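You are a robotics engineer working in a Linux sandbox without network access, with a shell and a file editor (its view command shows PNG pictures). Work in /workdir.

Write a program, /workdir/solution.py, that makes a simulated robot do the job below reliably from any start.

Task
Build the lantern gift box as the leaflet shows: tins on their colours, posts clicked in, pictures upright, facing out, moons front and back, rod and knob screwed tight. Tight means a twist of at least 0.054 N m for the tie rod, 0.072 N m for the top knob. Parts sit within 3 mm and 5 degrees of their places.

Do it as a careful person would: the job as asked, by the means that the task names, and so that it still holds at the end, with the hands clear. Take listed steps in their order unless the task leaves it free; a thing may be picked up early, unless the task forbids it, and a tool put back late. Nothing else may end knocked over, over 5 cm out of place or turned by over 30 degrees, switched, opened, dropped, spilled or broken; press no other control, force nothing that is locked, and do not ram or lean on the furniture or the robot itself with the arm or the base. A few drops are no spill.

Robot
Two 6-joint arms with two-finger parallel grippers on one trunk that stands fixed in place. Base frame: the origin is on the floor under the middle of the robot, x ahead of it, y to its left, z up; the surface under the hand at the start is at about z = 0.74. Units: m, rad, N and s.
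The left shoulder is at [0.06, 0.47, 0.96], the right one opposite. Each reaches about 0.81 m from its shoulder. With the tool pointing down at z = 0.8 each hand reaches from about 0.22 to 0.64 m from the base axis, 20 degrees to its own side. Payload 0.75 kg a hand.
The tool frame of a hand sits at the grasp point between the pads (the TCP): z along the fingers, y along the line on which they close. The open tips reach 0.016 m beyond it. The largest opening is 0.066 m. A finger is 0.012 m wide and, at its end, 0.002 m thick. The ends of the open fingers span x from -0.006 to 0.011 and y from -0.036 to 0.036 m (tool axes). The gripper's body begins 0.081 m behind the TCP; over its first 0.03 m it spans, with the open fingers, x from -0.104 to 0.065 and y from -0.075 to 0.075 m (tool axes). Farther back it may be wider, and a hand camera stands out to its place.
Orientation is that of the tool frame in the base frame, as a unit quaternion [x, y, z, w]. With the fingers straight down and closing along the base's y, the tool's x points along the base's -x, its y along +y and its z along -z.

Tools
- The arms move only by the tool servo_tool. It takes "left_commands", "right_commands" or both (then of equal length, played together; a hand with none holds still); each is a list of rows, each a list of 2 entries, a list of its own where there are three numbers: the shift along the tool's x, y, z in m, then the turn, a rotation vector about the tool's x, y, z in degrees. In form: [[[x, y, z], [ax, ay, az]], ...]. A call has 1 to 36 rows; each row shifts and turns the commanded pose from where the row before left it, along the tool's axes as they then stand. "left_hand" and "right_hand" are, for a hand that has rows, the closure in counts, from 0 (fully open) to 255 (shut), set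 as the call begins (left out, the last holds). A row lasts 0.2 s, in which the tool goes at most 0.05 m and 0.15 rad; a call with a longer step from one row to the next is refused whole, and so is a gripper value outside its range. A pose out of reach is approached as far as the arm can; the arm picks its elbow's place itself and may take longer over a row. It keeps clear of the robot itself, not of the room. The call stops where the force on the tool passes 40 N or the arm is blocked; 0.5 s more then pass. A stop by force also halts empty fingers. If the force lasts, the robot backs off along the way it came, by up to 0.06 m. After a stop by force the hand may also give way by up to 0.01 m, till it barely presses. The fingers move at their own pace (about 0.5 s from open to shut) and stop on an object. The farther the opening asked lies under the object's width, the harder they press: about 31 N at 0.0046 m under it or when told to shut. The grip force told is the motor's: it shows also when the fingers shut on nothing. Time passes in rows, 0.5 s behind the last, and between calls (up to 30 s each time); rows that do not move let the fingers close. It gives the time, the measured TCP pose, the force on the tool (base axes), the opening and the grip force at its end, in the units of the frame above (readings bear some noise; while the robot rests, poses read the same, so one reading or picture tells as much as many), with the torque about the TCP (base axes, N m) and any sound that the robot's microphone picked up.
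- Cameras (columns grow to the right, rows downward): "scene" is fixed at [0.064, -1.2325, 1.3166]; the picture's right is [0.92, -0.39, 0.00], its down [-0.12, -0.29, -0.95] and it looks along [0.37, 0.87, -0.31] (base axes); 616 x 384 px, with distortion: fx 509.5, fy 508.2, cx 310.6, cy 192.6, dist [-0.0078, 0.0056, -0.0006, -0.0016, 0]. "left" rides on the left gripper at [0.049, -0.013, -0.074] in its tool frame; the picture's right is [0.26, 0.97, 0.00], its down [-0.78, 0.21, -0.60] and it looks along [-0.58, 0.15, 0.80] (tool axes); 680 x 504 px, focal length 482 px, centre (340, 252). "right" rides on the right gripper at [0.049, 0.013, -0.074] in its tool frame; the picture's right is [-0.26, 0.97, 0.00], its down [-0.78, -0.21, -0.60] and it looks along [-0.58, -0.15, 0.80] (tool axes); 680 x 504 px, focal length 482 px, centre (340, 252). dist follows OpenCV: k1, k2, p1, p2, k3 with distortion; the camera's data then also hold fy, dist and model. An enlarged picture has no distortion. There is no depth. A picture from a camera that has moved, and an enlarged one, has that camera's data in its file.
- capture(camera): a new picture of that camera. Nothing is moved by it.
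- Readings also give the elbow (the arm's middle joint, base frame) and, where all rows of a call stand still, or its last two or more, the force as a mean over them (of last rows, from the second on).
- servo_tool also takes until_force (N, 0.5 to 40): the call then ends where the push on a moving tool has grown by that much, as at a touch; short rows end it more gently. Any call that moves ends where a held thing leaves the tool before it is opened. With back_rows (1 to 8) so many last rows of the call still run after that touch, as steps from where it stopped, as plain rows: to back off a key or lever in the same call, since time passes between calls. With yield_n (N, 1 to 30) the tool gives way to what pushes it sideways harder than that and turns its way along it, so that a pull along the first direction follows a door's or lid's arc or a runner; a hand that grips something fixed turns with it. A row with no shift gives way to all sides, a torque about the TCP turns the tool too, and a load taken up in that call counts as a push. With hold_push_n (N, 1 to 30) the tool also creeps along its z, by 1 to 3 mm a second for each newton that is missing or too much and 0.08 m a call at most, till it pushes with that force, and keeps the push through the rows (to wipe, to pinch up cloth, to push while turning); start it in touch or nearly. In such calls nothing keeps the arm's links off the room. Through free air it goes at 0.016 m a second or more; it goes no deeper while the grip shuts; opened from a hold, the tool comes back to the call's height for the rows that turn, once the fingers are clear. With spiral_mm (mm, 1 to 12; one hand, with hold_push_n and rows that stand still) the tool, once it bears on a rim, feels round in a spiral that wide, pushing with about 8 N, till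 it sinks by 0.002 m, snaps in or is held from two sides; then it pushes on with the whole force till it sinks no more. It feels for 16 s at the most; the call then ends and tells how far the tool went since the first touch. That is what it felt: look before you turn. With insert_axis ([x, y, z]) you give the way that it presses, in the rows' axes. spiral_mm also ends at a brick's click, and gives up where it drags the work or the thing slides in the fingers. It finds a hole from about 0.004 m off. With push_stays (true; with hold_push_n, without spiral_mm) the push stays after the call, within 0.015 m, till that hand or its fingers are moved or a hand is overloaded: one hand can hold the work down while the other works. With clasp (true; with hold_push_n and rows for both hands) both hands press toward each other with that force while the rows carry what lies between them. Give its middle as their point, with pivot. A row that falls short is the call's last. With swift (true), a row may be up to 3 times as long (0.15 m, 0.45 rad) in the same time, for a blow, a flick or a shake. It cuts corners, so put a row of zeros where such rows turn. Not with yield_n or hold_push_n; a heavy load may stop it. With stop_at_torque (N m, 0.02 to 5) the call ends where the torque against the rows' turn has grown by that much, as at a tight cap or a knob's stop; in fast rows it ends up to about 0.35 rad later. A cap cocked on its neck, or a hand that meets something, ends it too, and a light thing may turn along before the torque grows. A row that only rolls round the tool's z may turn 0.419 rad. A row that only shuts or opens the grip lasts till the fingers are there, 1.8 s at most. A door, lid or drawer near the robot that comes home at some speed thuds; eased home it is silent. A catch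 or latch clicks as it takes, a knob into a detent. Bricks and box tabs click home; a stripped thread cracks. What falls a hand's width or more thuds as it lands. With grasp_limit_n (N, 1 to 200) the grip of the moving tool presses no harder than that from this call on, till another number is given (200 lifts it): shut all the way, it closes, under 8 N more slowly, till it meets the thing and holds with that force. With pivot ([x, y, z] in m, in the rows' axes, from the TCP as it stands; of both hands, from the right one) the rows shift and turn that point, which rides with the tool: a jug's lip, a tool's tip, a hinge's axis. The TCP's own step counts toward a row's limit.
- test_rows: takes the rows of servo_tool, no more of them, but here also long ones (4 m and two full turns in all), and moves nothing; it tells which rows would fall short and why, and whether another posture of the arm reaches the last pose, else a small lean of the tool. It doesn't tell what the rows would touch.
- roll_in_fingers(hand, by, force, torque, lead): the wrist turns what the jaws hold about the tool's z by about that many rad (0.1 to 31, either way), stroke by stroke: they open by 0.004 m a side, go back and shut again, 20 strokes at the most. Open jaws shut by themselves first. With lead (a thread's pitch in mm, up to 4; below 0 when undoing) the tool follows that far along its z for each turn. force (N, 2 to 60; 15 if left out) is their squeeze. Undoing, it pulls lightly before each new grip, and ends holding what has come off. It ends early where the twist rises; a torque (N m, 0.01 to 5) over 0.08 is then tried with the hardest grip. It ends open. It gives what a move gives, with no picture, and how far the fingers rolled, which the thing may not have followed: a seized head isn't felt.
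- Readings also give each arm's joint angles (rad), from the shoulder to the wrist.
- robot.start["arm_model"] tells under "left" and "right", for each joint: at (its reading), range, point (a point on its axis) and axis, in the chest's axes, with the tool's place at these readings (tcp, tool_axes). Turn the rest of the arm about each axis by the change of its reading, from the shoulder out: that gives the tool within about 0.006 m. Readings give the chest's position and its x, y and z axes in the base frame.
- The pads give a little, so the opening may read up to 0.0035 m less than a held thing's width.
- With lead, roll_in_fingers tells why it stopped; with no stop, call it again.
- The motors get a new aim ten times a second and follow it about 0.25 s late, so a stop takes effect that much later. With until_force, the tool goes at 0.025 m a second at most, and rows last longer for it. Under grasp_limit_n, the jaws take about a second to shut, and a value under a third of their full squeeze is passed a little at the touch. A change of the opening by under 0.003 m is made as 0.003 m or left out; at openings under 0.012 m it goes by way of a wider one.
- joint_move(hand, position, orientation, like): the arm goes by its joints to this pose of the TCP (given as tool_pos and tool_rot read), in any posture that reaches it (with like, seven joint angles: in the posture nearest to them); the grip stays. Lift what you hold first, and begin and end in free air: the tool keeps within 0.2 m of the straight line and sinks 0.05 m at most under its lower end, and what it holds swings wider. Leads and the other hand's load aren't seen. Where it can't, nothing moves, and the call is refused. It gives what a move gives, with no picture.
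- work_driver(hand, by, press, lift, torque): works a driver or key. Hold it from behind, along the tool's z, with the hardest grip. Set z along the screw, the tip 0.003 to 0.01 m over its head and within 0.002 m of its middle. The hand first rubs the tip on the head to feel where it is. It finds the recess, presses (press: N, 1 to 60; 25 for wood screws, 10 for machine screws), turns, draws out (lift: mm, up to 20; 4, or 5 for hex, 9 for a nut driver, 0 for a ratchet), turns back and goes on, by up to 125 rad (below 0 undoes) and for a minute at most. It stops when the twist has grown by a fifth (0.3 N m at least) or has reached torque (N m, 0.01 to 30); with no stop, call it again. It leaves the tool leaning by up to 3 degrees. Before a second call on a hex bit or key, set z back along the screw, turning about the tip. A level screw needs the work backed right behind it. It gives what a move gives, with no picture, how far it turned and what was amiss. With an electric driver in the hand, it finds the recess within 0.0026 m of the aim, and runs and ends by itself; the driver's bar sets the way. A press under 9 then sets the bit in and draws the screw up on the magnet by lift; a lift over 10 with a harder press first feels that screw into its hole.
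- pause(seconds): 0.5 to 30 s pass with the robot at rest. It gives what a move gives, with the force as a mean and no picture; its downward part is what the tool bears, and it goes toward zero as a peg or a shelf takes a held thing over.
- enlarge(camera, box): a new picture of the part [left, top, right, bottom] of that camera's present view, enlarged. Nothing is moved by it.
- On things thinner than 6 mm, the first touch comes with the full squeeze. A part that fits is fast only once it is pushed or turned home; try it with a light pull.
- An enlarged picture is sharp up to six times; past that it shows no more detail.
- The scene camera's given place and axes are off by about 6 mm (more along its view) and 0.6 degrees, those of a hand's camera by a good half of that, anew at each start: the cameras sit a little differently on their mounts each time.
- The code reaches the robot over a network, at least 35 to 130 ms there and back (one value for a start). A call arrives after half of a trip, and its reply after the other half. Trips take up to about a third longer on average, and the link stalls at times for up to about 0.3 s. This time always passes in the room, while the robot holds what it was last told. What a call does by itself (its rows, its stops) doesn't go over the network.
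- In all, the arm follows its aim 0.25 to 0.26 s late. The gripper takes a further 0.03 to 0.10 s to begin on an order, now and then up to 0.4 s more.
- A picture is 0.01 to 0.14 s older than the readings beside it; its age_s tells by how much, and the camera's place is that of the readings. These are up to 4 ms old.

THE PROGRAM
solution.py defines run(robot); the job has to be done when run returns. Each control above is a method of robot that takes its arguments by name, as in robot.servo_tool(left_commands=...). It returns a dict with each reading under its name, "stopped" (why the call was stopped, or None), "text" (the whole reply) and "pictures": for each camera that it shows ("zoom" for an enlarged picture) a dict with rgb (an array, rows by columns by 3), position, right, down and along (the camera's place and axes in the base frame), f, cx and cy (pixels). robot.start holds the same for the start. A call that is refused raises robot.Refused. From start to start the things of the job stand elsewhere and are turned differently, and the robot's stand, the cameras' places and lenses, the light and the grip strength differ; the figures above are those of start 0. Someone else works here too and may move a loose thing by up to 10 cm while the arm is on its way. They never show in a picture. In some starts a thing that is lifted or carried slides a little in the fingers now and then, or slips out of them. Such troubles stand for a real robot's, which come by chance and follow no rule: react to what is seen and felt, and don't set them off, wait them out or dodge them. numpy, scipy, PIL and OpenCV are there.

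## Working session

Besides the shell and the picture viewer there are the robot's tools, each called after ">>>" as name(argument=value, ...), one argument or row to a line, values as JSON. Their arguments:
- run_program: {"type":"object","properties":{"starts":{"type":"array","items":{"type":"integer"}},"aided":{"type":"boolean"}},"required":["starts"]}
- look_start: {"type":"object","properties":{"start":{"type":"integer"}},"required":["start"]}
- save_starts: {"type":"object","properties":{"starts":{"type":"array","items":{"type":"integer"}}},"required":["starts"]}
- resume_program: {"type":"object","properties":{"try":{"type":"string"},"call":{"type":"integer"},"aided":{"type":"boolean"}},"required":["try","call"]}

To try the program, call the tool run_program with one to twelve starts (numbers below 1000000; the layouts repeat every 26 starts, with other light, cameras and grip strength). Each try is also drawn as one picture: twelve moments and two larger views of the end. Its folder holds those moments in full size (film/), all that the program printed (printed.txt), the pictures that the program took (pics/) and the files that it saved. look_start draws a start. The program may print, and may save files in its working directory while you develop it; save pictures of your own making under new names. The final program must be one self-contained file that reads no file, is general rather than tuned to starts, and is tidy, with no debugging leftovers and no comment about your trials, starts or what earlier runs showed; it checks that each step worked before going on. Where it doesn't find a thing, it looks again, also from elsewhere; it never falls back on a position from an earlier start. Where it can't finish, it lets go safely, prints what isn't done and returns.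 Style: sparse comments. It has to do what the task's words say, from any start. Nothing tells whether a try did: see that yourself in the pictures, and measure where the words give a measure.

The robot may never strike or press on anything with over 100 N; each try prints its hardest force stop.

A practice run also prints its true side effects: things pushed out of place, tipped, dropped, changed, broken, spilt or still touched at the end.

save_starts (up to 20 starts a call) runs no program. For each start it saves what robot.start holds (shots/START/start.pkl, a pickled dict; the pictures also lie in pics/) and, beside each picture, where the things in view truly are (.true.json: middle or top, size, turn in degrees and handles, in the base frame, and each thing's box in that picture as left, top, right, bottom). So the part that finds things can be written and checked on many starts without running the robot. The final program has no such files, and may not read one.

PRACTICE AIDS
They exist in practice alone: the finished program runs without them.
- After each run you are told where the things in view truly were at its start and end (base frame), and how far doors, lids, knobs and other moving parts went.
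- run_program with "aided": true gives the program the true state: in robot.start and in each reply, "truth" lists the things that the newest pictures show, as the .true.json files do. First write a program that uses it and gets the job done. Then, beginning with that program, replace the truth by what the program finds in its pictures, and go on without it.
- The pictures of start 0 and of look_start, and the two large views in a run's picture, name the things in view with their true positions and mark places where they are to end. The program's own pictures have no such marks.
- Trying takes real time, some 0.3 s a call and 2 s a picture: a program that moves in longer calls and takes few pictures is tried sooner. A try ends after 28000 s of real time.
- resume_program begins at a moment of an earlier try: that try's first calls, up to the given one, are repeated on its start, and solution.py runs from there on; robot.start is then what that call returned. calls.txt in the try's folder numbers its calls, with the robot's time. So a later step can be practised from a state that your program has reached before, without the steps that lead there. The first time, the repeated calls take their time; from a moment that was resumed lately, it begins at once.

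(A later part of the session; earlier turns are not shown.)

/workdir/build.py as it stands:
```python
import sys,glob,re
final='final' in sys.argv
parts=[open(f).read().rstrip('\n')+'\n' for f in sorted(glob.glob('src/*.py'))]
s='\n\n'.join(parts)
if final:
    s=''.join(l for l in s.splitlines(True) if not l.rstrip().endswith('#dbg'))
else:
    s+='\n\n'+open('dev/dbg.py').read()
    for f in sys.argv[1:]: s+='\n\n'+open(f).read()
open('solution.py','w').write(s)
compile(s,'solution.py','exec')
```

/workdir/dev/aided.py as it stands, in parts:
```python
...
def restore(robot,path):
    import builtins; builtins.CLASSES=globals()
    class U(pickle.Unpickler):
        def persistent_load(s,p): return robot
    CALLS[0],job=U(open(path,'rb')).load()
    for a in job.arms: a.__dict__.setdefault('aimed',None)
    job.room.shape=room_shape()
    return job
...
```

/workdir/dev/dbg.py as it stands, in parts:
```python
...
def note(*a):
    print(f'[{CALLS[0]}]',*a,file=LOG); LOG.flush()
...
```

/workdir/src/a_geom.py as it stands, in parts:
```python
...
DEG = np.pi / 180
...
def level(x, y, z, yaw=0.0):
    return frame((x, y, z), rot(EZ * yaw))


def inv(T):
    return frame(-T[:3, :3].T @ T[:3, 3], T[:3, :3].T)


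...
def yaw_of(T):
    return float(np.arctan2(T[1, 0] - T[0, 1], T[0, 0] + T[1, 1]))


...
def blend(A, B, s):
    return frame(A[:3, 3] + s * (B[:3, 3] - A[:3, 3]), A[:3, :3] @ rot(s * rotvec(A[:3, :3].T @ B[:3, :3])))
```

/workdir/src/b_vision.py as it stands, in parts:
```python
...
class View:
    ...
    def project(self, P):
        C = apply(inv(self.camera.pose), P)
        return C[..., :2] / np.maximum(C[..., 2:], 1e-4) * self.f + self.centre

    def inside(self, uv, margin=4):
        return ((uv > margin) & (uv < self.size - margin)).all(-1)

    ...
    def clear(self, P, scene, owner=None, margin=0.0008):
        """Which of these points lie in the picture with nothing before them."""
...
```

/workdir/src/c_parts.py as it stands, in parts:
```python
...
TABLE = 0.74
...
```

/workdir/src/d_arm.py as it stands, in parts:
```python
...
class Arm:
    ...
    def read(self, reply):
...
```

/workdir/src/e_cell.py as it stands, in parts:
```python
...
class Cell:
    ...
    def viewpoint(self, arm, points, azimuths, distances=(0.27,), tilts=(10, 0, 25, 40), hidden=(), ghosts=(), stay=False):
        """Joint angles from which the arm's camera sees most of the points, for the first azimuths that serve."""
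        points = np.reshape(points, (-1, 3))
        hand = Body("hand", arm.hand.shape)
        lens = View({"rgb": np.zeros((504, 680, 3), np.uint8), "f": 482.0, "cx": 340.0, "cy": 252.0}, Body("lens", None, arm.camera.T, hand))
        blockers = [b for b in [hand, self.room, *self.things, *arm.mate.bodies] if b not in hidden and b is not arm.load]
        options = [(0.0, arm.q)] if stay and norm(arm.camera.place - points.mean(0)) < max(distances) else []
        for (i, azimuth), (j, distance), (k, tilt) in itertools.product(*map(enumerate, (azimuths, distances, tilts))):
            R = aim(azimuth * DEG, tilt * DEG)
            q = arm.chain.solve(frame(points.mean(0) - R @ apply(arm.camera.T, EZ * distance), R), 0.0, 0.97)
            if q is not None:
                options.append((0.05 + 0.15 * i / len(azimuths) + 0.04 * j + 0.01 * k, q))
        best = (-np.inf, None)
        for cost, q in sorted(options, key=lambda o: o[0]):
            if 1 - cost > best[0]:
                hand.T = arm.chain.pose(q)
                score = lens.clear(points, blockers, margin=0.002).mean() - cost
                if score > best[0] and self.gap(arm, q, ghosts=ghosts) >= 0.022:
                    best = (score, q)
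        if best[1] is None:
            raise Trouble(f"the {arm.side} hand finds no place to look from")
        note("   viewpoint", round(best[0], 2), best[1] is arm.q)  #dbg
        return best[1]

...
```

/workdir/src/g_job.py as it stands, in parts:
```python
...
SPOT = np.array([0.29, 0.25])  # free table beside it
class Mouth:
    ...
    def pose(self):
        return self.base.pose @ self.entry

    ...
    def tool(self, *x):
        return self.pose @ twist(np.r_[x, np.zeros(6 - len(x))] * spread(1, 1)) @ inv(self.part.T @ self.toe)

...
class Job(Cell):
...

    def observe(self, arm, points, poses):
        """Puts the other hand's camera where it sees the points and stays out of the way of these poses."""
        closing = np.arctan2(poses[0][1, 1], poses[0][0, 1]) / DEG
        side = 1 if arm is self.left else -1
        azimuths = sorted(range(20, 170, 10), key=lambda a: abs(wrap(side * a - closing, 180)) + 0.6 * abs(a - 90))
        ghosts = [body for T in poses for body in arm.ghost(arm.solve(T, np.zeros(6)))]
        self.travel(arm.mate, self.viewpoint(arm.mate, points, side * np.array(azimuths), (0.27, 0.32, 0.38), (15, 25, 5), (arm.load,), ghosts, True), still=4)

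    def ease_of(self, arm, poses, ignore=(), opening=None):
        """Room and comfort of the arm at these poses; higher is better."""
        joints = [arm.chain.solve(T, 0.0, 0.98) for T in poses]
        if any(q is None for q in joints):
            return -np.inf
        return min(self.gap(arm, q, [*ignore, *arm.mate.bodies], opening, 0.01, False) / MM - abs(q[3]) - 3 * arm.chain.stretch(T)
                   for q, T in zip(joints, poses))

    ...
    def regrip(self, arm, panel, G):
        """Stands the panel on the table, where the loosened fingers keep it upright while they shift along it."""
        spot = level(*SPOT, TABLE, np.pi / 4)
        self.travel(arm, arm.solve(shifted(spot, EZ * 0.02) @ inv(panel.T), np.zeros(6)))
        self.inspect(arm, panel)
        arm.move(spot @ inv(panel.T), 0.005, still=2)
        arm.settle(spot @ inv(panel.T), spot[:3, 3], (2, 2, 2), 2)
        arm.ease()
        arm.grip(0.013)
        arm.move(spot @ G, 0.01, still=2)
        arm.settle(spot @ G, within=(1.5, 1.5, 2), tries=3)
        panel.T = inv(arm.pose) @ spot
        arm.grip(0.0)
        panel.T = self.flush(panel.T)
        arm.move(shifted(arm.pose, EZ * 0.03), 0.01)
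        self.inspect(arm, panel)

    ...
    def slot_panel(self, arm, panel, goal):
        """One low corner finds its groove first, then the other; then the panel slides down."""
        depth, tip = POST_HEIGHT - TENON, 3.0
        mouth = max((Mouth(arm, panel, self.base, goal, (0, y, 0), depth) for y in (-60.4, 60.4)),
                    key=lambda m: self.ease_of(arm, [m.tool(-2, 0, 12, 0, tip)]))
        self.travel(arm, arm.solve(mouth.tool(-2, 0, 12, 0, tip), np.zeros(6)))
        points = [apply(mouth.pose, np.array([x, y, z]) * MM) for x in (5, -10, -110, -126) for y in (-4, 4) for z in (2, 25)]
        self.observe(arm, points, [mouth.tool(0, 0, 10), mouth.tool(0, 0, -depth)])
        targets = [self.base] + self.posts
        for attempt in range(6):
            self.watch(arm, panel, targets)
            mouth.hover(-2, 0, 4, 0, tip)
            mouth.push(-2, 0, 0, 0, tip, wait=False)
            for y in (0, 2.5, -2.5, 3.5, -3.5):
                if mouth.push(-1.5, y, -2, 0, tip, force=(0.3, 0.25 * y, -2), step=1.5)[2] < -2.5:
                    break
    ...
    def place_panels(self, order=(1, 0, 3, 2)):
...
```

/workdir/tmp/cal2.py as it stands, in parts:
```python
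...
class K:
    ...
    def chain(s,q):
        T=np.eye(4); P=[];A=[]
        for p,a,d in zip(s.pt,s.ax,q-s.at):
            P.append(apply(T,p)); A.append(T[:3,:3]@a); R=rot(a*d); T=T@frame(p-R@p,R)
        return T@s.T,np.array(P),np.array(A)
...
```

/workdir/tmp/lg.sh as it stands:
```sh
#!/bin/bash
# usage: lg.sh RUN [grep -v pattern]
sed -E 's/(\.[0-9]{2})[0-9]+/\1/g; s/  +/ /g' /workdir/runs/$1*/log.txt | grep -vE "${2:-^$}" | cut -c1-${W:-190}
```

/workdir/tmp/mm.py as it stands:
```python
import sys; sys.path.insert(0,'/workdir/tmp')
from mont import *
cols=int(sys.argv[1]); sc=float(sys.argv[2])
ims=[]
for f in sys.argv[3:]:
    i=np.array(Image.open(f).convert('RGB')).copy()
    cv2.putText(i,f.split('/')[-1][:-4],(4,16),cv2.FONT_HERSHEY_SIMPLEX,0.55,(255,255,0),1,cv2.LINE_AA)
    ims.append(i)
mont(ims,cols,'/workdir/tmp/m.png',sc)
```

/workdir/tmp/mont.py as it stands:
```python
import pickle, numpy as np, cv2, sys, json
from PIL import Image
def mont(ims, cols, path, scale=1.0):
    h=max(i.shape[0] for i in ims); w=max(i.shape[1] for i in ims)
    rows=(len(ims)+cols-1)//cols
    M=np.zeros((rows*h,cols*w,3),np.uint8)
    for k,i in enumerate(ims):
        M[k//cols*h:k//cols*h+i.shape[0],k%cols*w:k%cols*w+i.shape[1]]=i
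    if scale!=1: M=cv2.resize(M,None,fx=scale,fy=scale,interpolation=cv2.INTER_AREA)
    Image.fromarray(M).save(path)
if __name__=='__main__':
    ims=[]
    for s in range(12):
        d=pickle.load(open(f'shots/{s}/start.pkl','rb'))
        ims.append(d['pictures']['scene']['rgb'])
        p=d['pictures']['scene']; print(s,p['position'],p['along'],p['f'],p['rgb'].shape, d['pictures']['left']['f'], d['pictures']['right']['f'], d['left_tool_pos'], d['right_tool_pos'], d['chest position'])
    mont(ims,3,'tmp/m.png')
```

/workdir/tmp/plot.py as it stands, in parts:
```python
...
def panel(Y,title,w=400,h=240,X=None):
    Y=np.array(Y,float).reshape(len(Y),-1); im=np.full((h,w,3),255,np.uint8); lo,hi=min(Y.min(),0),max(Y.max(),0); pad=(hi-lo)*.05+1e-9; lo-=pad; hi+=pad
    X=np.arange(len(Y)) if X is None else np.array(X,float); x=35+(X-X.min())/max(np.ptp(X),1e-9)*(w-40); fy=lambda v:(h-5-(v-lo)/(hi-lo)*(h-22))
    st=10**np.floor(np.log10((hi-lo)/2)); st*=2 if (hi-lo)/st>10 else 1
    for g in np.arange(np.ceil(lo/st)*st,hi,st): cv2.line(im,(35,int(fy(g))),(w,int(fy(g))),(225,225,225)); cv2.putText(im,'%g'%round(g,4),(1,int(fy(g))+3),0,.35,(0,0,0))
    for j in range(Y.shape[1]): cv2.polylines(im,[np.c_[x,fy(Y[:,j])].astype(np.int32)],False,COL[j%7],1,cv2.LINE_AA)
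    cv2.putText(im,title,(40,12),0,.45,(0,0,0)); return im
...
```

```bash
cd /workdir && tmp/lg.sh 036 'settle'; cat runs/036*/printed.txt | tail; ls runs/036_start0
```

```text
[473] PANEL 1 [ 0.35 -0. 0.77]
[473] choose panel (12, 7.0, 88) pick z [-0. -0.42 -0.91] at [ 0. 20. 119.]
[473] grip 20 25 0
[476] take panel (117, 0.79) [-0.9 -0.58 0.27 -0.25 0.58 -0.05]
[483] gripped 1.9 [ 0.6 0.23 1.49 -0.25 -0.28 -0.33]
[484] lifted 1.9 [ 2. 0.1 -3.8]
[487] inspect panel 1.9 (56, 0.78) [-2.21 0.16 -3.5 -0.25 -0.26 0.02] [0.42 0.26 1.06 0.11 0.62 0.21]
[496] inspect panel 1.9 (51, 0.75) [ 0. 0.16 -0. -0.47 -0.62 -0.13] [3.7 0.26 2.32 0.11 1.88 0.26]
[497] viewpoint 1.0 True
[499] watch panel [(27, 0.9), (65, 1.0), (268, 0.91), (86, 0.81)] [-1.57 -0.04 -1.76 0.09 0.14 -0.05] [-0.51 -0.74 0.44 -0.03 -0.09 -0.53] doubt [0.23 1.02 0.24]
[501] push [-1.5 0. -2. 0. 3. 0. ] [ 0.3 0. -2. ] -> [-0.48 -1.05 -6.25 -0.02 2.61 -0.04] [-0.3 -1.6 2.7]
[503] watch panel [(51, 0.96), (65, 1.0), (265, 0.91), (98, 0.87)] [-0.58 0.02 -0.01 -0.07 0.06 -0.06] [ 0.47 0.08 0.2 0.03 -0.08 0.03] doubt [0.22 0.92 0.27]
[503] seen [ 0.38 -0.92 -6.83 0.12 2.68 -0.04]
[504] push [ 0.5 0. -7. 0. 3. 0. ] [ 1.5 0. -1.5] -> [ 2.77 -1.66 -10.53 -0.03 2.37 0.17] [ 4.9 -9.4 1.4]
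[505] push [ 0.5 0. -9. 0. 0.5 0. ] [ 1.2 0. -2. ] -> [ 4.75 -1.24 -13.52 -0.01 -0.43 0.23] [-5.1 6.7 -2.9]
[507] watch panel [(44, 1.0), (65, 1.0), (263, 0.91), (95, 0.81)] [-0.66 0.05 0.2 -0.12 0.71 -0.07] [-0.23 0.15 0.03 0.06 -0.1 0.03] doubt [0.24 1.05 0.34]
[507] seen [ 3.47 -0.88 -14.62 0.16 0.26 0.22]
[508] push [ 0. 0. -25. 0. 0. 0.] [ 0. 0. -2.] -> [ 1.74 -0.82 -27.76 -0.01 -0.49 0.23] [1.1 0.6 3.9]
[509] push [ 0. 0. -50. 0. 0. 0.] [ 0. 0. -2.] -> [ 2.07 -0.77 -53.11 0.09 -0.65 0.27] [0.1 1.4 3.3]
[510] push [ 0. 0. -90. 0. 0. 0.] [ 0. 0. -2.] -> [ 2.23 -0.59 -91.81 0.04 -0.55 0.2 ] [-0.3 3.1 4.7]
[511] push [ 0. 0. -130. 0. 0. 0.] [ 0. 0. -2.] -> [ 0.29 -2.42 -129.86 -0.11 -0.48 -0.09] [-1.5 6. 8.5]
[513] watch panel [(27, 1.0), (65, 1.0), (259, 0.88), (36, 0.50)] [-0.14 -0.01 0.3 -0.32 0.52 0.49] [ 1.03 1.15 -0.23 0.03 0.06 -0.94] doubt [0.13 4.28 0.41]
[513] seen [ 1.43 -0.54 -130.53 -0.05 0.2 0.27]
[516] SAVED panel1 real 106
[516] PANEL 0 [ 0.29 -0.07 0.77]
[516] choose panel (12, 7.0, 91) pick z [-0. -0.57 -0.82] at [ 0. 20. 119.]
[516] grip 20 35 0
[519] take panel (135, 1.0) [ 0.29 -0.44 0.21 0.01 0.07 0.09]
[527] gripped 1.9 [-0.48 -1.16 -1.23 0.4 0.08 0.17]
[528] lifted 1.9 [ 3.5 -2.1 -4.1]
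         ~~~~~~~~~~~~~~~~^^
  File "solution.py", line 1463, in place_panels
    self.regrip(arm, panel, G)
    ~~~~~~~~~~~^^^^^^^^^^^^^^^
  File "solution.py", line 1386, in regrip
    self.travel(arm, arm.solve(shifted(spot, EZ * 0.02) @ inv(panel.T), np.zeros(6)))
                     ~~~~~~~~~^^^^^^^^^^^^^^^^^^^^^^^^^^^^^^^^^^^^^^^^^^^^^^^^^^^^^^
  File "solution.py", line 712, in solve
    raise Trouble(f"the {self.side} arm can't reach there")
<run_path>.Trouble: the left arm can't reach there
calls.txt
film
film.png
log.txt
panel1.pkl
pics
printed.txt
s0476_1_take.jpg
s0487_2_inspect.jpg
s0496_3_inspect.jpg
s0499_4_watch.jpg
s0499_5_watch.jpg
s0503_6_watch.jpg
s0503_7_watch.jpg
s0507_8_watch.jpg
s0507_9_watch.jpg
s0513_10_watch.jpg
s0513_11_watch.jpg
s0519_12_take.jpg
solution.py
trace.pkl
```

```bash
cd /workdir && python tmp/mm.py 3 0.75 runs/036_start0/s04{76,87,96,99}*.jpg runs/036_start0/s0513_10*.jpg
```

```text
(no output)
```

View /workdir/tmp/m.png

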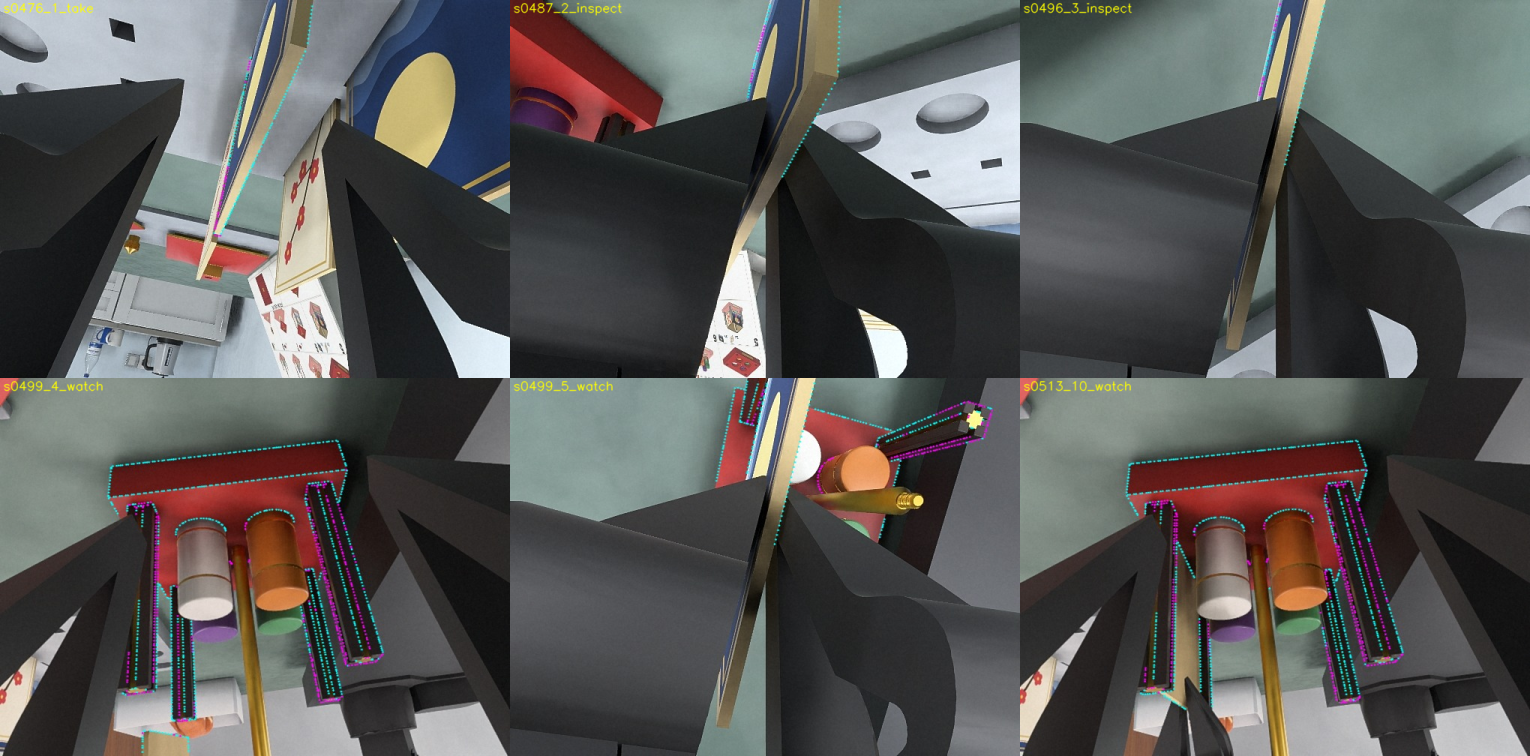

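```bash
cd /workdir && python - <<'EOF'
p='src/g_job.py'; s=open(p).read()
s=s.replace('''        spot = level(*SPOT, TABLE, np.pi / 4)
''','''        spots = [level(*SPOT + [0, y], TABLE, yaw * DEG) for y in (-0.03, 0.03) for yaw in range(-90, 91, 30)]
        spot = max(spots, key=lambda S: self.ease_of(arm, [S @ blend(inv(panel.T), G, s) for s in (0, 0.5, 1)], opening=0.013))
        note("   spot", spot[:3, 3], yaw_of(spot) / DEG)  #dbg
''')
s=s.replace('''    def observe(self, arm, points, poses):''','''    def observe(self, arm, points, poses, stay=True):''').replace('''(arm.load,), ghosts, True), still=4)''','''(arm.load,), ghosts, stay), still=4)''')
s=s.replace('''for y in (-4, 4) for z in (2, 25)]
        self.observe(arm, points, [mouth.tool(0, 0, 10), mouth.tool(0, 0, -depth)])''','''for y in (-4, 4) for z in (2, 40)]
        self.observe(arm, points, [mouth.tool(0, 0, 10), mouth.tool(0, 0, -depth)], False)''')
open(p,'w').write(s)
p='src/e_cell.py'; s=open(p).read()
s=s.replace('''score = lens.clear(points, blockers, margin=0.002).mean() - cost''','''score = (lens.clear(points, blockers, margin=0.002) & lens.inside(lens.project(points), 35)).mean() - cost''')
s=s.replace('''note("   viewpoint", round(best[0], 2), best[1] is arm.q)''','''note("   viewpoint", round(best[0], 2), best[1] is arm.q, (arm.chain.pose(best[1]) @ arm.camera.T)[:3, 2:].T)''')
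open(p,'w').write(s)
EOF
cat > dev/e9.py <<'EOF'
def run(robot):
    job=restore(robot,'/workdir/runs/036_start0/panel1.pkl')
    try: job.place_panels((0,3,2))
    finally: pickle.dump(TRACE,open('trace.pkl','wb'))
EOF
python build.py dev/aided.py dev/e9.py
```

```text
(no output)
```

>>> resume_program(
  try="036_start0",
  call=516,
  aided=true,
)

```text
start 0: the program crashed; ended at 1395 s after 257 calls; force stops 0; side effects: lb panel3 is still touched; picture: runs/037_start0/film.png
truly, at the start (base frame, m): lantern base middle [0.548, -0.011, 0.76], turned -102.0 degrees; tea tin middle [0.447, 0.213, 0.799], turned -90.0 degrees; tea tin middle [0.447, 0.349, 0.799], turned -90.0 degrees; tea tin middle [0.447, 0.145, 0.799], turned -90.0 degrees; tea tin middle [0.447, 0.281, 0.799], turned -90.0 degrees; moon panel middle [0.602, 0.316, 0.815], turned -90.0 degrees; blossom panel middle [0.602, 0.18, 0.815], turned -90.0 degrees; moon panel middle [0.665, 0.316, 0.815], turned -90.0 degrees; blossom panel middle [0.665, 0.18, 0.815], turned -90.0 degrees; large roof middle [0.635, -0.305, 0.775], turned -91.0 degrees; small roof middle [0.428, -0.205, 0.766], turned 127.0 degrees; corner post middle [0.522, 0.3, 0.825], turned -90.0 degrees; corner post middle [0.522, 0.248, 0.825], turned -90.0 degrees; corner post middle [0.522, 0.196, 0.825], turned -90.0 degrees; corner post middle [0.522, 0.144, 0.825], turned -90.0 degrees; tie rod middle [0.522, 0.352, 0.852], turned -90.0 degrees
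truly, at the end (base frame, m): lantern base middle [0.285, -0.012, 0.76], turned -88.0 degrees; tea tin middle [0.255, 0.016, 0.8], turned -132.0 degrees; tea tin middle [0.257, -0.042, 0.8], turned -91.0 degrees; tea tin middle [0.314, -0.04, 0.8], turned -132.0 degrees; tea tin middle [0.313, 0.017, 0.8], turned -134.0 degrees; moon panel middle [0.351, -0.01, 0.836], turned 92.0 degrees; blossom panel middle [0.287, -0.078, 0.836], turned 2.0 degrees; moon panel middle [0.224, -0.015, 0.836], turned -94.0 degrees; blossom panel middle [0.297, 0.06, 0.981], turned 174.0 degrees; large roof middle [0.635, -0.305, 0.775], turned -91.0 degrees; small roof middle [0.428, -0.205, 0.766], turned 127.0 degrees; corner post middle [0.221, -0.08, 0.83], turned 92.0 degrees; corner post middle [0.353, -0.076, 0.83], turned 91.0 degrees; corner post middle [0.217, 0.052, 0.83], turned -89.0 degrees; corner post middle [0.349, 0.056, 0.83], turned -89.0 degrees; tie rod middle [0.285, -0.012, 0.879], turned -73.0 degrees
Traceback (most recent call last):
  File "solution.py", line 1559, in run
    try: job.place_panels((0,3,2))
         ~~~~~~~~~~~~~~~~^^^^^^^^^
  File "solution.py", line 1466, in place_panels
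    self.slot_panel(arm, panel, goal)
    ~~~~~~~~~~~~~~~^^^^^^^^^^^^^^^^^^
  File "solution.py", line 1447, in slot_panel
    raise Trouble("a panel doesn't find its grooves")
<run_path>.Trouble: a panel doesn't find its grooves
```

```bash
cd /workdir && tmp/lg.sh 037 'settle'; ls runs/037_start0
```

```text
[516] PANEL 0 [ 0.29 -0.07 0.77]
[516] choose panel (12, 7.0, 91) pick z [-0. -0.57 -0.82] at [ 0. 20. 119.]
[516] grip 20 35 0
[519] take panel (141, 1.0) [ 0.28 -0.16 0.1 0.04 0.04 0.04]
[525] gripped 1.9 [-0.76 0.88 -0.7 -0.07 -0.06 0.04]
[526] lifted 1.9 [ 8.7 -2.3 -2.1]
[527] spot [0.29 0.28 0.74] -29.99
[529] inspect panel 1.9 (73, 1.0) [ 0.95 0.03 0.08 -0.06 0.02 -0.03] [0.53 0.25 1.03 0.1 0.49 0.21]
[538] inspect panel 1.9 (73, 0.98) [-1.48 0.03 0.61 -0.11 0.08 0.02] [0.45 0.24 0.67 0.13 0.18 0.23]
[540] viewpoint 0.91 False [[ 0.15 0.77 -0.63]
 [ 0.24 -0.32 1.12]]
[543] watch panel [(173, 0.91), (67, 0.89), (191, 0.92), (0, 0.0)] [-0.78 0.17 0.18 0.05 0.04 0.1 ] [ 1.11 -0.12 -0.91 -0. -0.03 0.06] doubt [0.27 0.53 0.45]
[548] push [-1.5 0. -2. 0. 3. 0. ] [ 0.3 0. -2. ] -> [-2.06 0.23 -5.13 0.08 3.59 0.16] [-2.4 13.2 -2.7]
[550] watch panel [(162, 0.98), (69, 0.89), (186, 0.90), (0, 0.0)] [ 0.05 0.17 0.15 -0.02 0.01 -0.14] [-0.25 0.14 0.13 0.01 -0.06 -0.15] doubt [0.23 0.37 0.36]
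[550] seen [-1.97 0.16 -5.46 0.03 3.61 0.41]
[551] push [ 0.5 0. -7. 0. 3. 0. ] [ 1.5 0. -1.5] -> [ 0.46 -0.9 -5.93 -0. 3.21 -0.13] [ -0.1 -15.7 4. ]
[552] push [ 0.5 0. -9. 0. 0.5 0. ] [ 1.2 0. -2. ] -> [ 1.21 -0.87 -8.24 0.21 0.79 -0.05] [ 2.6 -13.2 1.4]
[554] watch panel [(157, 0.96), (67, 0.89), (186, 0.89), (0, 0.0)] [-0.03 0.09 0.08 -0.1 0.53 0.07] [-0.11 -0.3 -0.53 0.01 -0.03 0.04] doubt [0.25 0.41 0.38]
[554] seen [ 0.45 -0.6 -8.25 0.31 1.32 -0.07]
[555] push [ 0. 0. -25. 0. 0. 0.] [ 0. 0. -2.] -> [ 0.33 -0.7 -22.86 -0.15 0.53 0.71] [ 2.2 -8.6 1.8]
[556] push [ 0. 0. -50. 0. 0. 0.] [ 0. 0. -2.] -> [ 0.46 -1.49 -47.54 0.02 0.49 0.53] [0. 0.3 4.3]
[557] push [ 0. 0. -90. 0. 0. 0.] [ 0. 0. -2.] -> [ 0.01 -2.69 -84.12 0.05 0.5 0.77] [-2.4 2.5 5.3]
[558] push [ 0. 0. -130. 0. 0. 0.] [ 0. 0. -2.] -> [ 0.02 -3.88 -125.1 -0.04 0.13 1.11] [-2.5 4.2 6.3]
[560] watch panel [(65, 0.95), (31, 0.88), (50, 0.32), (0, 0.0)] [ 0.28 0.03 0.06 -0.23 -0.8 -0.01] [ 0.96 -0.06 0.3 0.02 0.07 -0.18] doubt [0.88 0.44 0.44]
[560] seen [ 1.76 -2.11 -124.66 0.01 -0.66 1.46]
[563] SAVED panel0 real 77
[563] PANEL 3 [ 0.22 -0. 0.77]
[563] choose panel (48, 7.0, 78) pick z [ 0.19 -0.42 -0.89] at [ 0. 40. 119.]
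[563] grip 40 25 15
[566] take panel (146, 0.94) [-0.19 -0.33 0.18 -0.04 0.1 -0.1 ]
[573] gripped 7.0 [ 0.58 -2.5 -0.25 0.44 0. -0.11]
[574] lifted 2.2 [-1.2 0.1 -3.4]
[575] spot [0.29 0.28 0.74] 0.0
[577] inspect panel 1.9 (80, 1.0) [-1.52 -0.02 -0.28 0.07 0. -0.02] [0.66 0.26 1.32 0.09 0.62 0.18]
[587] inspect panel 1.9 (62, 0.83) [-2.17 0.05 0.49 -0.12 0.23 -0.05] [0.58 0.26 1.03 0.12 0.55 0.27]
[588] viewpoint 0.93 False [[ 0.86 0.16 -0.48]
 [-0.01 -0.05 1.05]]
[591] watch panel [(179, 0.91), (64, 0.88), (6, 0.06), (0, 0.0)] [-2.38 0.2 1.2 -0.04 0.03 -0.08] [ 0.83 3.13 0.33 -0.02 0.01 -0.95] doubt [0.49 0.23 0.36]
[596] push [-1.5 0. -2. 0. 3. 0. ] [ 0.3 0. -2. ] -> [-2.35 -0.7 -0.13 -0.08 3.32 -0.09] [ 0. -2.3 8. ]
[597] push [-1.5 2.5 -2. 0. 3. 0. ] [ 0.3 0.62 -2. ] -> [-0.89 2.54 -0.06 0.14 3.13 0.23] [ 5. -6.1 1.6]
[598] push [-1.5 -2.5 -2. 0. 3. 0. ] [ 0.3 -0.62 -2. ] -> [-1.76 -0.71 -0.38 0.03 3.04 -0.16] [-4.7 5.1 1.8]
[599] push [-1.5 3.5 -2. 0. 3. 0. ] [ 0.3 0.88 -2. ] -> [-0.11 5.01 -0.34 0.52 3.19 0.24] [ 4.2 -5.5 1.6]
[600] push [-1.5 -3.5 -2. 0. 3. 0. ] [ 0.3 -0.88 -2. ] -> [-0.53 -3.8 -0.71 -0.56 2.83 -0.38] [-5.2 4.4 0.3]
[602] watch panel [(206, 0.93), (45, 0.63), (10, 0.10), (0, 0.0)] [-0.45 0.41 0.37 0.08 1.34 -0.45] [ 0.63 0.35 0.1 0.02 0.02 -0.14] doubt [0.33 0.21 0.56]
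[602] seen [ 2.21 -2.91 0.1 -0.2 1.49 0.08]
[603] push [ 0.5 0. -7. 0. 3. 0. ] [ 1.5 0. -1.5] -> [ 5.33 -1.76 -8.47 0.08 2.26 -0.01] [ 3.2 -4.2 -0.6]
[604] push [ 0.5 0. -9. 0. 0.5 0. ] [ 1.2 0. -2. ] -> [ 7.86 -1.97 -13.4 -0.03 -0.91 -0.3 ] [-2.7 6. -2.3]
[606] watch panel [(177, 0.86), (52, 0.75), (11, 0.11), (0, 0.0)] [-0.03 -0.12 0.39 -0.23 -0.17 0.4 ] [ 1.02 0.89 0.07 0.02 0.04 -0.75] doubt [0.39 0.21 0.38]
[606] seen [ 7.49 -1.09 -13.92 -0.45 -0.71 0.26]
[607] push [ 0. 0. -25. 0. 0. 0.] [ 0. 0. -2.] -> [ 0.67 -0.75 -25.8 0.36 -0.17 0.13] [0.5 0.7 2.7]
[608] push [ 0. 0. -50. 0. 0. 0.] [ 0. 0. -2.] -> [ -0.32 -1.24 -50.54 0.22 -0.29 -0.08] [ 0.5 -1.1 2.8]
[609] push [ 0. 0. -90. 0. 0. 0.] [ 0. 0. -2.] -> [ -3.98 -0.84 -90.36 0.2 0.2 -0.44] [ 1.1 -1.1 2.8]
[610] push [ 0. 0. -130. 0. 0. 0.] [ 0. 0. -2.] -> [ -5. -0.92 -130.27 0.29 0.19 -0.4 ] [ 1.6 -1.3 4. ]
[612] watch panel [(64, 0.98), (21, 0.91), (0, 0.0), (0, 0.0)] [-1.97 0.07 1.93 0.06 -0.02 0.32] [-0.82 0.15 -0.13 0.02 -0.04 -0.13] doubt [1.23 0.64 0.57]
[612] seen [ -8.79 -1.2 -130.46 0.15 0.14 -0.56]
[615] SAVED panel3 real 135
[615] PANEL 2 [0.29 0.06 0.77]
[615] choose panel (60, 7.0, 64) pick z [ 0.15 -0.71 -0.69] at [ 0. 40. 119.]
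[615] grip 40 45 15
[618] take panel (96, 0.79) [-0.4 0.03 -0.12 -0.68 1.03 1.53]
[623] gripped 5.19 [ 0.39 -2.32 2.42 0.62 0.06 -0.31]
[624] lifted 3.0 [ 1. -0.5 -4.4]
[625] spot [0.29 0.28 0.74] 0.0
[627] inspect panel 1.9 (67, 1.0) [-1.63 -0.07 1.63 -0.05 -0.41 0.02] [3.03 0.26 3.03 0.11 1.33 0.23]
[639] inspect panel 1.9 (63, 0.95) [ 0.13 0.03 -0.28 -0.03 -0.31 -0.02] [3.69 0.26 2.29 0.1 1.71 0.23]
[640] viewpoint 0.9 False [[ 0.15 0.86 -0.48]
 [ 0.25 -0.22 1.08]]
[643] watch panel [(177, 0.92), (66, 1.0), (0, 0.0), (6, 0.10)] [-3.42 0.17 -0.96 0.12 -0.05 -0.05] [ 0.05 -0.84 0.14 -0.04 -0.06 0.08] doubt [0.25 0.29 0.46]
[645] push [-1.5 0. -2. 0. 3. 0. ] [ 0.3 0. -2. ] -> [-1.37 -1.4 -0.67 -0.31 3. -0.03] [-1.9 0.9 7.1]
[646] push [-1.5 2.5 -2. 0. 3. 0. ] [ 0.3 0.62 -2. ] -> [-1.98 1.55 -1.15 -0.38 3.1 0.02] [ 2.9 -8.6 4.2]
[647] push [-1.5 -2.5 -2. 0. 3. 0. ] [ 0.3 -0.62 -2. ] -> [-2.22 -3.05 -1.46 -0.43 3.11 0.08] [-3.8 7.3 2.7]
[648] push [-1.5 3.5 -2. 0. 3. 0. ] [ 0.3 0.88 -2. ] -> [-2.73 3.7 -1.55 -0.32 3.28 0.25] [ 2.3 -8.3 4.1]
[649] push [-1.5 -3.5 -2. 0. 3. 0. ] [ 0.3 -0.88 -2. ] -> [-2.27 -4.83 -2.15 -0.5 3.25 0.03] [-4.4 7.6 3.7]
[651] watch panel [(121, 0.65), (30, 0.45), (0, 0.0), (6, 0.09)] [-0.76 0.15 -0.77 -0.01 1.67 0.25] [ 1.05 -0.43 -0.58 -0.06 -0.07 0.37] doubt [0.25 0.31 0.57]
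[651] seen [ 1.07 -4.44 0.82 -0.4 1.57 -0.55]
[652] push [ 0.5 0. -7. 0. 3. 0. ] [ 1.5 0. -1.5] -> [ 5.56 -1.07 0.32 -0.53 2.07 -0.14] [ 0.7 -5.5 5.5]
[653] push [ 0.5 0. -9. 0. 0.5 0. ] [ 1.2 0. -2. ] -> [ 7.15 -2.02 0.81 -0.89 -0.63 -0.16] [ 1.7 -5.2 8.8]
[654] push [ 0.5 0. -9. 0. 0.5 1.5] [ 1.2 0. -2. ] -> [ 4.8 -2.43 -0.68 -0.71 -0.54 1.19] [-3.9 6.2 7.3]
[655] push [ 0.5 0. -9. 0. 0.5 -1.5] [ 1.2 0. -2. ] -> [ 4.64 -1.98 -0.91 -0.88 -0.26 -1.32] [ 0.8 -5.3 6.8]
[656] push [ 0.5 0. -9. 0. 0.5 2.5] [ 1.2 0. -2. ] -> [ 4.83 -1.7 -0.97 -0.66 -0.28 2.35] [-2.3 6.6 7. ]
[657] push [ 0.5 0. -9. 0. 0.5 -2.5] [ 1.2 0. -2. ] -> [ 4.3 -1.96 -1.18 -0.7 -0.25 -2.45] [ 0.6 -6.5 7.6]
[659] watch panel [(170, 0.89), (65, 0.98), (0, 0.0), (7, 0.11)] [-0.26 -0.08 0.93 0.16 2.41 -0.22] [-0.96 -0.12 0.38 -0.01 -0.05 -0.35] doubt [0.21 0.27 0.59]
[659] seen [ 9.24 -2.06 0.47 -0.72 -2.62 -1.82]
[663] watch panel [(183, 0.93), (66, 1.0), (0, 0.0), (6, 0.1)] [ 0.22 -0.05 -0.08 -0.15 0.01 -0.01] [-0.23 0.09 0.05 -0.03 -0.05 -0.02] doubt [0.23 0.27 0.44]
[668] push [-1.5 0. -2. 0. 3. 0. ] [ 0.3 0. -2. ] -> [-1.95 -2.7 -0.25 -0.6 3.13 0.18] [-0.6 -1.5 7.4]
[669] push [-1.5 2.5 -2. 0. 3. 0. ] [ 0.3 0.62 -2. ] -> [-1.9 -0.52 -0.42 -0.47 3.01 0.25] [ 2.5 -10. 3.7]
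[670] push [-1.5 -2.5 -2. 0. 3. 0. ] [ 0.3 -0.62 -2. ] -> [-1.95 -4.24 -0.73 -0.66 3.12 0.31] [-3.5 7.8 0.7]
[671] push [-1.5 3.5 -2. 0. 3. 0. ] [ 0.3 0.88 -2. ] -> [-1.62 4.56 -0.99 -0.32 3.09 0.6 ] [ 2.1 -6.9 2.5]
[672] push [-1.5 -3.5 -2. 0. 3. 0. ] [ 0.3 -0.88 -2. ] -> [-0.86 -5.79 -1.14 -0.77 3.21 0.51] [-3. 8. 0.1]
[674] watch panel [(153, 0.81), (53, 0.81), (0, 0.0), (8, 0.11)] [-0.25 0.31 -0.69 0.24 0.75 -0.39] [ 1.01 0.08 -0.46 -0.03 -0.04 0.27] doubt [0.23 0.3 0.48]
[674] seen [ 0.49 -4.6 0.73 -0.67 2.46 0.7 ]
[675] push [ 0.5 0. -7. 0. 3. 0. ] [ 1.5 0. -1.5] -> [ 1.73 -3.52 0.46 -0.78 2.19 -0.16] [-1.6 -6.2 5.6]
[676] push [ 0.5 0. -9. 0. 0.5 0. ] [ 1.2 0. -2. ] -> [ 8.29 -0.91 0.86 -0.83 -0.53 0.55] [ 1.6 -5.5 6.7]
[677] push [ 0.5 0. -9. 0. 0.5 1.5] [ 1.2 0. -2. ] -> [ 8.1 -1.43 0.51 -0.48 -0.83 1.57] [-2.9 8. 5.8]
[678] push [ 0.5 0. -9. 0. 0.5 -1.5] [ 1.2 0. -2. ] -> [ 7.66 0.02 0.5 -1. -0.66 -0.74] [ 1. -6.2 5.9]
[679] push [ 0.5 0. -9. 0. 0.5 2.5] [ 1.2 0. -2. ] -> [ 7.2 -0.36 0.12 -0.68 -0.64 2.53] [-2. 6.8 4.7]
[680] push [ 0.5 0. -9. 0. 0.5 -2.5] [ 1.2 0. -2. ] -> [ 6.92 -1.15 -0.23 -0.89 -0.3 -1.87] [ 2.1 -7.4 6.1]
[682] watch panel [(175, 0.90), (65, 0.97), (0, 0.0), (7, 0.12)] [-0.41 -0.2 0.61 0.21 1.28 0.31] [-0.53 0.1 0.36 0.01 -0.09 -0.25] doubt [0.22 0.27 0.57]
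[682] seen [ 9.12 -1.05 0.31 -0.57 -1.56 -1.82]
[686] watch panel [(178, 0.90), (66, 1.0), (0, 0.0), (7, 0.12)] [-0.08 -0.12 -0.28 -0.41 -0.04 0.05] [-0.41 0.15 0.09 -0. -0.04 0.02] doubt [0.25 0.28 0.48]
[690] push [-1.5 0. -2. 0. 3. 0. ] [ 0.3 0. -2. ] -> [-0.4 -2.38 -0.14 -0.35 2.82 0.14] [-1.5 1.2 5.8]
[691] push [-1.5 2.5 -2. 0. 3. 0. ] [ 0.3 0.62 -2. ] -> [-0.52 1.13 -0.34 -0.33 2.85 0.24] [ 3.1 -9. 3.4]
[692] push [-1.5 -2.5 -2. 0. 3. 0. ] [ 0.3 -0.62 -2. ] -> [-0.1 -4.75 -0.6 -0.44 2.93 0.33] [-2.7 9.3 0.7]
[693] push [-1.5 3.5 -2. 0. 3. 0. ] [ 0.3 0.88 -2. ] -> [-0.64 4.18 -0.77 0.02 2.91 0.66] [ 2.2 -6.6 1.2]
[694] push [-1.5 -3.5 -2. 0. 3. 0. ] [ 0.3 -0.88 -2. ] -> [-0.78 -6.51 -0.9 -0.71 3.12 0.44] [-4.1 8.4 -1.4]
[696] watch panel [(173, 0.90), (66, 1.0), (0, 0.0), (1, 0.01)] [ 0.12 0.16 0.28 0.8 0.84 -0.06] [ 0.03 -0.42 0.25 -0.05 -0.05 -0.08] doubt [0.22 0.29 0.5 ]
[696] seen [ 1.39 -4.62 -0.41 0.04 2.23 0.83]
[697] push [ 0.5 0. -7. 0. 3. 0. ] [ 1.5 0. -1.5] -> [ 6.44 -1.32 -0.23 -0.36 1.96 -0.01] [ 2.2 -5.9 2.7]
[698] push [ 0.5 0. -9. 0. 0.5 0. ] [ 1.2 0. -2. ] -> [ 8.57 -1.06 -0.15 -0.76 -0.66 0.32] [ 3.6 -6.9 6. ]
[699] push [ 0.5 0. -9. 0. 0.5 1.5] [ 1.2 0. -2. ] -> [ 8.16 -0.64 -0.52 -0.71 -0.58 1.75] [-2.3 5.6 3.9]
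[700] push [ 0.5 0. -9. 0. 0.5 -1.5] [ 1.2 0. -2. ] -> [ 8.05 -0.69 -0.43 -0.8 -0.61 -0.91] [ 2.8 -7.4 4.6]
[701] push [ 0.5 0. -9. 0. 0.5 2.5] [ 1.2 0. -2. ] -> [ 7.61 -0.34 -0.76 -0.58 -0.58 2.86] [-1.8 7. 3.7]
[702] push [ 0.5 0. -9. 0. 0.5 -2.5] [ 1.2 0. -2. ] -> [ 7.88 -1.8 -0.85 -0.83 -0.43 -1.93] [ 0.9 -7.4 4.9]
[704] watch panel [(180, 0.90), (65, 1.0), (0, 0.0), (7, 0.12)] [-0.21 -0.06 0.07 -0.43 0.7 0.05] [ 0.11 0.36 0.05 -0.01 -0.01 -0.01] doubt [0.23 0.27 0.56]
[704] seen [ 8.86 -2.61 -0.25 -1.28 -1.07 -2.09]
[708] watch panel [(175, 0.90), (66, 1.0), (0, 0.0), (7, 0.12)] [ 0.11 -0.13 -0.45 -0.34 -0.06 0. ] [-0.24 -0.16 -0.14 -0.02 -0.05 0.07] doubt [0.22 0.27 0.4 ]
[711] push [-1.5 0. -2. 0. 3. 0. ] [ 0.3 0. -2. ] -> [-0.94 -1.89 0.08 -0.34 3.01 0.03] [-1.6 0.2 6.4]
[712] push [-1.5 2.5 -2. 0. 3. 0. ] [ 0.3 0.62 -2. ] -> [-0.85 1.14 -0.03 -0.47 2.97 0.09] [ 2.9 -8.6 4. ]
[713] push [-1.5 -2.5 -2. 0. 3. 0. ] [ 0.3 -0.62 -2. ] -> [-0.61 -3.81 -0.41 -0.49 3.05 0.18] [-3.1 8.8 1. ]
[714] push [-1.5 3.5 -2. 0. 3. 0. ] [ 0.3 0.88 -2. ] -> [-1.41 3.78 -0.47 -0.26 3.01 0.32] [ 2.9 -8.8 4.2]
[715] push [-1.5 -3.5 -2. 0. 3. 0. ] [ 0.3 -0.88 -2. ] -> [-0.23 -4.25 -1.1 -0.36 3.14 0.38] [-2.8 8.6 -0.9]
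[717] watch panel [(176, 0.93), (52, 0.77), (0, 0.0), (7, 0.10)] [ 0.2 0.33 0.47 0.31 0.9 -0.27] [ 1.14 0.48 0.06 -0.05 -0.05 -0.02] doubt [0.22 0.34 0.59]
[717] seen [ 1.42 -2.52 -0.55 -0.15 2.22 0.75]
[718] push [ 0.5 0. -7. 0. 3. 0. ] [ 1.5 0. -1.5] -> [ 5.54 -1.85 -0.81 -0.66 2.15 -0.07] [ 1.3 -6.9 4.3]
[719] push [ 0.5 0. -9. 0. 0.5 0. ] [ 1.2 0. -2. ] -> [ 6.79 -1.77 -0.6 -0.85 -0.24 0.06] [ 2.9 -5.7 7.2]
[720] push [ 0.5 0. -9. 0. 0.5 1.5] [ 1.2 0. -2. ] -> [ 6.48 -1.3 -0.86 -0.55 -0.54 1.56] [-2.4 5. 5.4]
[721] push [ 0.5 0. -9. 0. 0.5 -1.5] [ 1.2 0. -2. ] -> [ 6.06 -1.94 -1.01 -0.94 -0.36 -1.01] [ 1.9 -7.2 5.7]
[722] push [ 0.5 0. -9. 0. 0.5 2.5] [ 1.2 0. -2. ] -> [ 6.52 -1.22 -1.04 -0.37 -0.45 2.57] [-3.3 6.6 4.1]
[723] push [ 0.5 0. -9. 0. 0.5 -2.5] [ 1.2 0. -2. ] -> [ 5.83 -1.47 -1.33 -0.74 -0.34 -2.24] [ 2.4 -7.1 4.4]
[725] watch panel [(173, 0.90), (67, 1.0), (0, 0.0), (4, 0.06)] [-0.33 -0.28 0.01 -0.34 1.27 0.28] [-0.86 0.05 0.38 -0.03 -0.05 -0.13] doubt [0.2 0.3 0.57]
[725] seen [ 7.97 -2.95 -0.23 -1.01 -1.6 -2.46]
[729] watch panel [(180, 0.92), (67, 1.0), (0, 0.0), (7, 0.1)] [ 0.09 -0.09 -0.42 -0.05 0.1 0.03] [ 0.08 -0.25 0.31 -0.05 -0.11 -0.07] doubt [0.23 0.3 0.46]
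[734] push [-1.5 0. -2. 0. 3. 0. ] [ 0.3 0. -2. ] -> [-0.95 -1.32 -0.66 -0.08 2.97 -0.13] [ 0.7 -4.5 10.2]
[735] push [-1.5 2.5 -2. 0. 3. 0. ] [ 0.3 0.62 -2. ] -> [-0.91 2.51 -0.64 0.18 2.93 0.08] [ 2.7 -8.8 2.8]
[736] push [-1.5 -2.5 -2. 0. 3. 0. ] [ 0.3 -0.62 -2. ] -> [-0.85 -1.75 -0.84 0.06 3.08 0.16] [-3.2 8.4 1.5]
[737] push [-1.5 3.5 -2. 0. 3. 0. ] [ 0.3 0.88 -2. ] -> [-0.38 4.29 -0.98 0.14 2.83 0.3 ] [ 4.1 -8.3 3.2]
[738] push [-1.5 -3.5 -2. 0. 3. 0. ] [ 0.3 -0.88 -2. ] -> [ 0.12 -2.07 -1.27 0.01 3.06 0.4 ] [-3.4 8.1 0.1]
[740] watch panel [(168, 0.90), (54, 0.79), (0, 0.0), (8, 0.10)] [ 0.23 0.37 0.49 0.4 0.61 -0.32] [ 1.4 0.82 0.15 -0. -0.07 0.06] doubt [0.23 0.39 0.78]
[740] seen [ 1.12 0.14 -1.26 0.29 2.49 0.75]
[741] push [ 0.5 0. -7. 0. 3. 0. ] [ 1.5 0. -1.5] -> [ 1.51 -1.61 -1.27 -0.17 2.29 -0.28] [ 0. -9. 4.8]
[742] push [ 0.5 0. -9. 0. 0.5 0. ] [ 1.2 0. -2. ] -> [ 7.62 1.18 -1.12 -0.39 -0.56 0.13] [ 3. -6.4 6.8]
[743] push [ 0.5 0. -9. 0. 0.5 1.5] [ 1.2 0. -2. ] -> [ 8.05 1.92 -1.06 0.11 -0.66 1.53] [-3.6 6.6 4.7]
[744] push [ 0.5 0. -9. 0. 0.5 -1.5] [ 1.2 0. -2. ] -> [ 7.67 1.07 -1.39 -0.56 -0.6 -1.16] [ 1.9 -5.2 4.9]
[745] push [ 0.5 0. -9. 0. 0.5 2.5] [ 1.2 0. -2. ] -> [ 7.54 1.64 -1.36 -0.28 -0.6 2.46] [-2.9 7. 3. ]
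[746] push [ 0.5 0. -9. 0. 0.5 -2.5] [ 1.2 0. -2. ] -> [ 7.08 1.63 -1.44 -0.25 -0.58 -2.05] [ 1.8 -5.8 4.4]
[748] watch panel [(167, 0.90), (66, 1.0), (0, 0.0), (6, 0.08)] [-0.14 -0.26 0.19 -0.27 0.73 0.31] [-1.26 -0.24 0.23 0.01 -0.07 -0.18] doubt [0.21 0.34 0.6 ]
[748] seen [ 8.54 -0.05 -1. -0.45 -1.3 -2.24]
[752] watch panel [(180, 0.92), (67, 1.0), (0, 0.0), (5, 0.07)] [-0.04 -0.13 -0.68 -0.1 0.06 0.02] [ 0.08 -0.03 -0.06 -0.06 -0.07 0. ] doubt [0.23 0.37 0.69]
[757] push [-1.5 0. -2. 0. 3. 0. ] [ 0.3 0. -2. ] -> [-2.08 -2.36 -0.71 -0.38 2.98 -0.36] [-1.3 0.5 4.6]
[758] push [-1.5 2.5 -2. 0. 3. 0. ] [ 0.3 0.62 -2. ] -> [-1.84 2.16 -0.71 -0.02 3.1 -0.1 ] [ 3.4 -8.8 3.6]
[759] push [-1.5 -2.5 -2. 0. 3. 0. ] [ 0.3 -0.62 -2. ] -> [-1.21 -2.79 -1. -0.19 3.1 -0.21] [-3.3 8.3 -1.1]
[760] push [-1.5 3.5 -2. 0. 3. 0. ] [ 0.3 0.88 -2. ] -> [-0.3 3.78 -1.06 -0.05 2.96 -0.15] [ 3.3 -9.1 2.7]
[761] push [-1.5 -3.5 -2. 0. 3. 0. ] [ 0.3 -0.88 -2. ] -> [-0.55 -4.16 -1.33 -0.37 3.1 -0.29] [-2.6 8.2 -1. ]
[763] watch panel [(172, 0.89), (67, 1.0), (0, 0.0), (0, 0.0)] [-0.39 0.13 -0.05 0.77 0.46 -0.1 ] [-0.44 -0.32 0.12 0.02 -0.02 0.15] doubt [0.22 0.47 0.76]
[763] seen [ 0.72 -2.88 -1.1 0.3 2.71 -0.18]
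[764] push [ 0.5 0. -7. 0. 3. 0. ] [ 1.5 0. -1.5] -> [ 1.87 -3.94 -1.41 -0.58 2.11 -0.49] [ 0.9 -8.6 3.9]
[765] push [ 0.5 0. -9. 0. 0.5 0. ] [ 1.2 0. -2. ] -> [ 2.09 -4.28 -0.9 -0.99 -0.35 -0.47] [ 2.2 -5.7 6.2]
[766] push [ 0.5 0. -9. 0. 0.5 1.5] [ 1.2 0. -2. ] -> [ 2.85 -4.19 -0.83 -0.78 -0.39 0.95] [-3.8 5.8 3.8]
[767] push [ 0.5 0. -9. 0. 0.5 -1.5] [ 1.2 0. -2. ] -> [ 3.12 -4.54 -1.02 -0.89 -0.42 -1.73] [ 1.2 -8. 4.5]
[768] push [ 0.5 0. -9. 0. 0.5 2.5] [ 1.2 0. -2. ] -> [ 3.19 -3.81 -1.14 -0.53 -0.46 1.94] [-2.7 4. 3.7]
[769] push [ 0.5 0. -9. 0. 0.5 -2.5] [ 1.2 0. -2. ] -> [ 3.83 -3.03 -1.06 -0.84 -0.49 -2.43] [ 2.1 -8.6 5.6]
[771] watch panel [(176, 0.90), (66, 1.0), (0, 0.0), (0, 0.0)] [-0.11 -0.18 0.39 -1.45 0.28 0.18] [ 0. 0.39 -0.07 0. -0.03 -0.02] doubt [0.22 0.45 0.7 ]
[771] seen [ 3.79 -6.36 -0.94 -2.2 -0.76 -2.93]
calls.txt
film
film.png
log.txt
panel0.pkl
panel3.pkl
pics
printed.txt
s0519_1_take.jpg
s0529_2_inspect.jpg
s0538_3_inspect.jpg
s0543_4_watch.jpg
s0543_5_watch.jpg
s0550_6_watch.jpg
s0550_7_watch.jpg
s0554_8_watch.jpg
s0554_9_watch.jpg
s0560_10_watch.jpg
s0560_11_watch.jpg
s0566_12_take.jpg
s0577_13_inspect.jpg
s0587_14_inspect.jpg
s0591_15_watch.jpg
s0591_16_watch.jpg
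s0602_17_watch.jpg
s0602_18_watch.jpg
s0606_19_watch.jpg
s0606_20_watch.jpg
s0612_21_watch.jpg
s0612_22_watch.jpg
s0618_23_take.jpg
s0627_24_inspect.jpg
s0639_25_inspect.jpg
s0643_26_watch.jpg
s0643_27_watch.jpg
s0651_28_watch.jpg
s0651_29_watch.jpg
s0659_30_watch.jpg
s0659_31_watch.jpg
s0663_32_watch.jpg
s0663_33_watch.jpg
s0674_34_watch.jpg
s0674_35_watch.jpg
s0682_36_watch.jpg
s0682_37_watch.jpg
s0686_38_watch.jpg
s0686_39_watch.jpg
s0696_40_watch.jpg
s0696_41_watch.jpg
s0704_42_watch.jpg
s0704_43_watch.jpg
s0708_44_watch.jpg
s0708_45_watch.jpg
s0717_46_watch.jpg
s0717_47_watch.jpg
s0725_48_watch.jpg
s0725_49_watch.jpg
s0729_50_watch.jpg
s0729_51_watch.jpg
s0740_52_watch.jpg
s0740_53_watch.jpg
s0748_54_watch.jpg
s0748_55_watch.jpg
s0752_56_watch.jpg
s0752_57_watch.jpg
s0763_58_watch.jpg
s0763_59_watch.jpg
s0771_60_watch.jpg
s0771_61_watch.jpg
solution.py
trace.pkl
```

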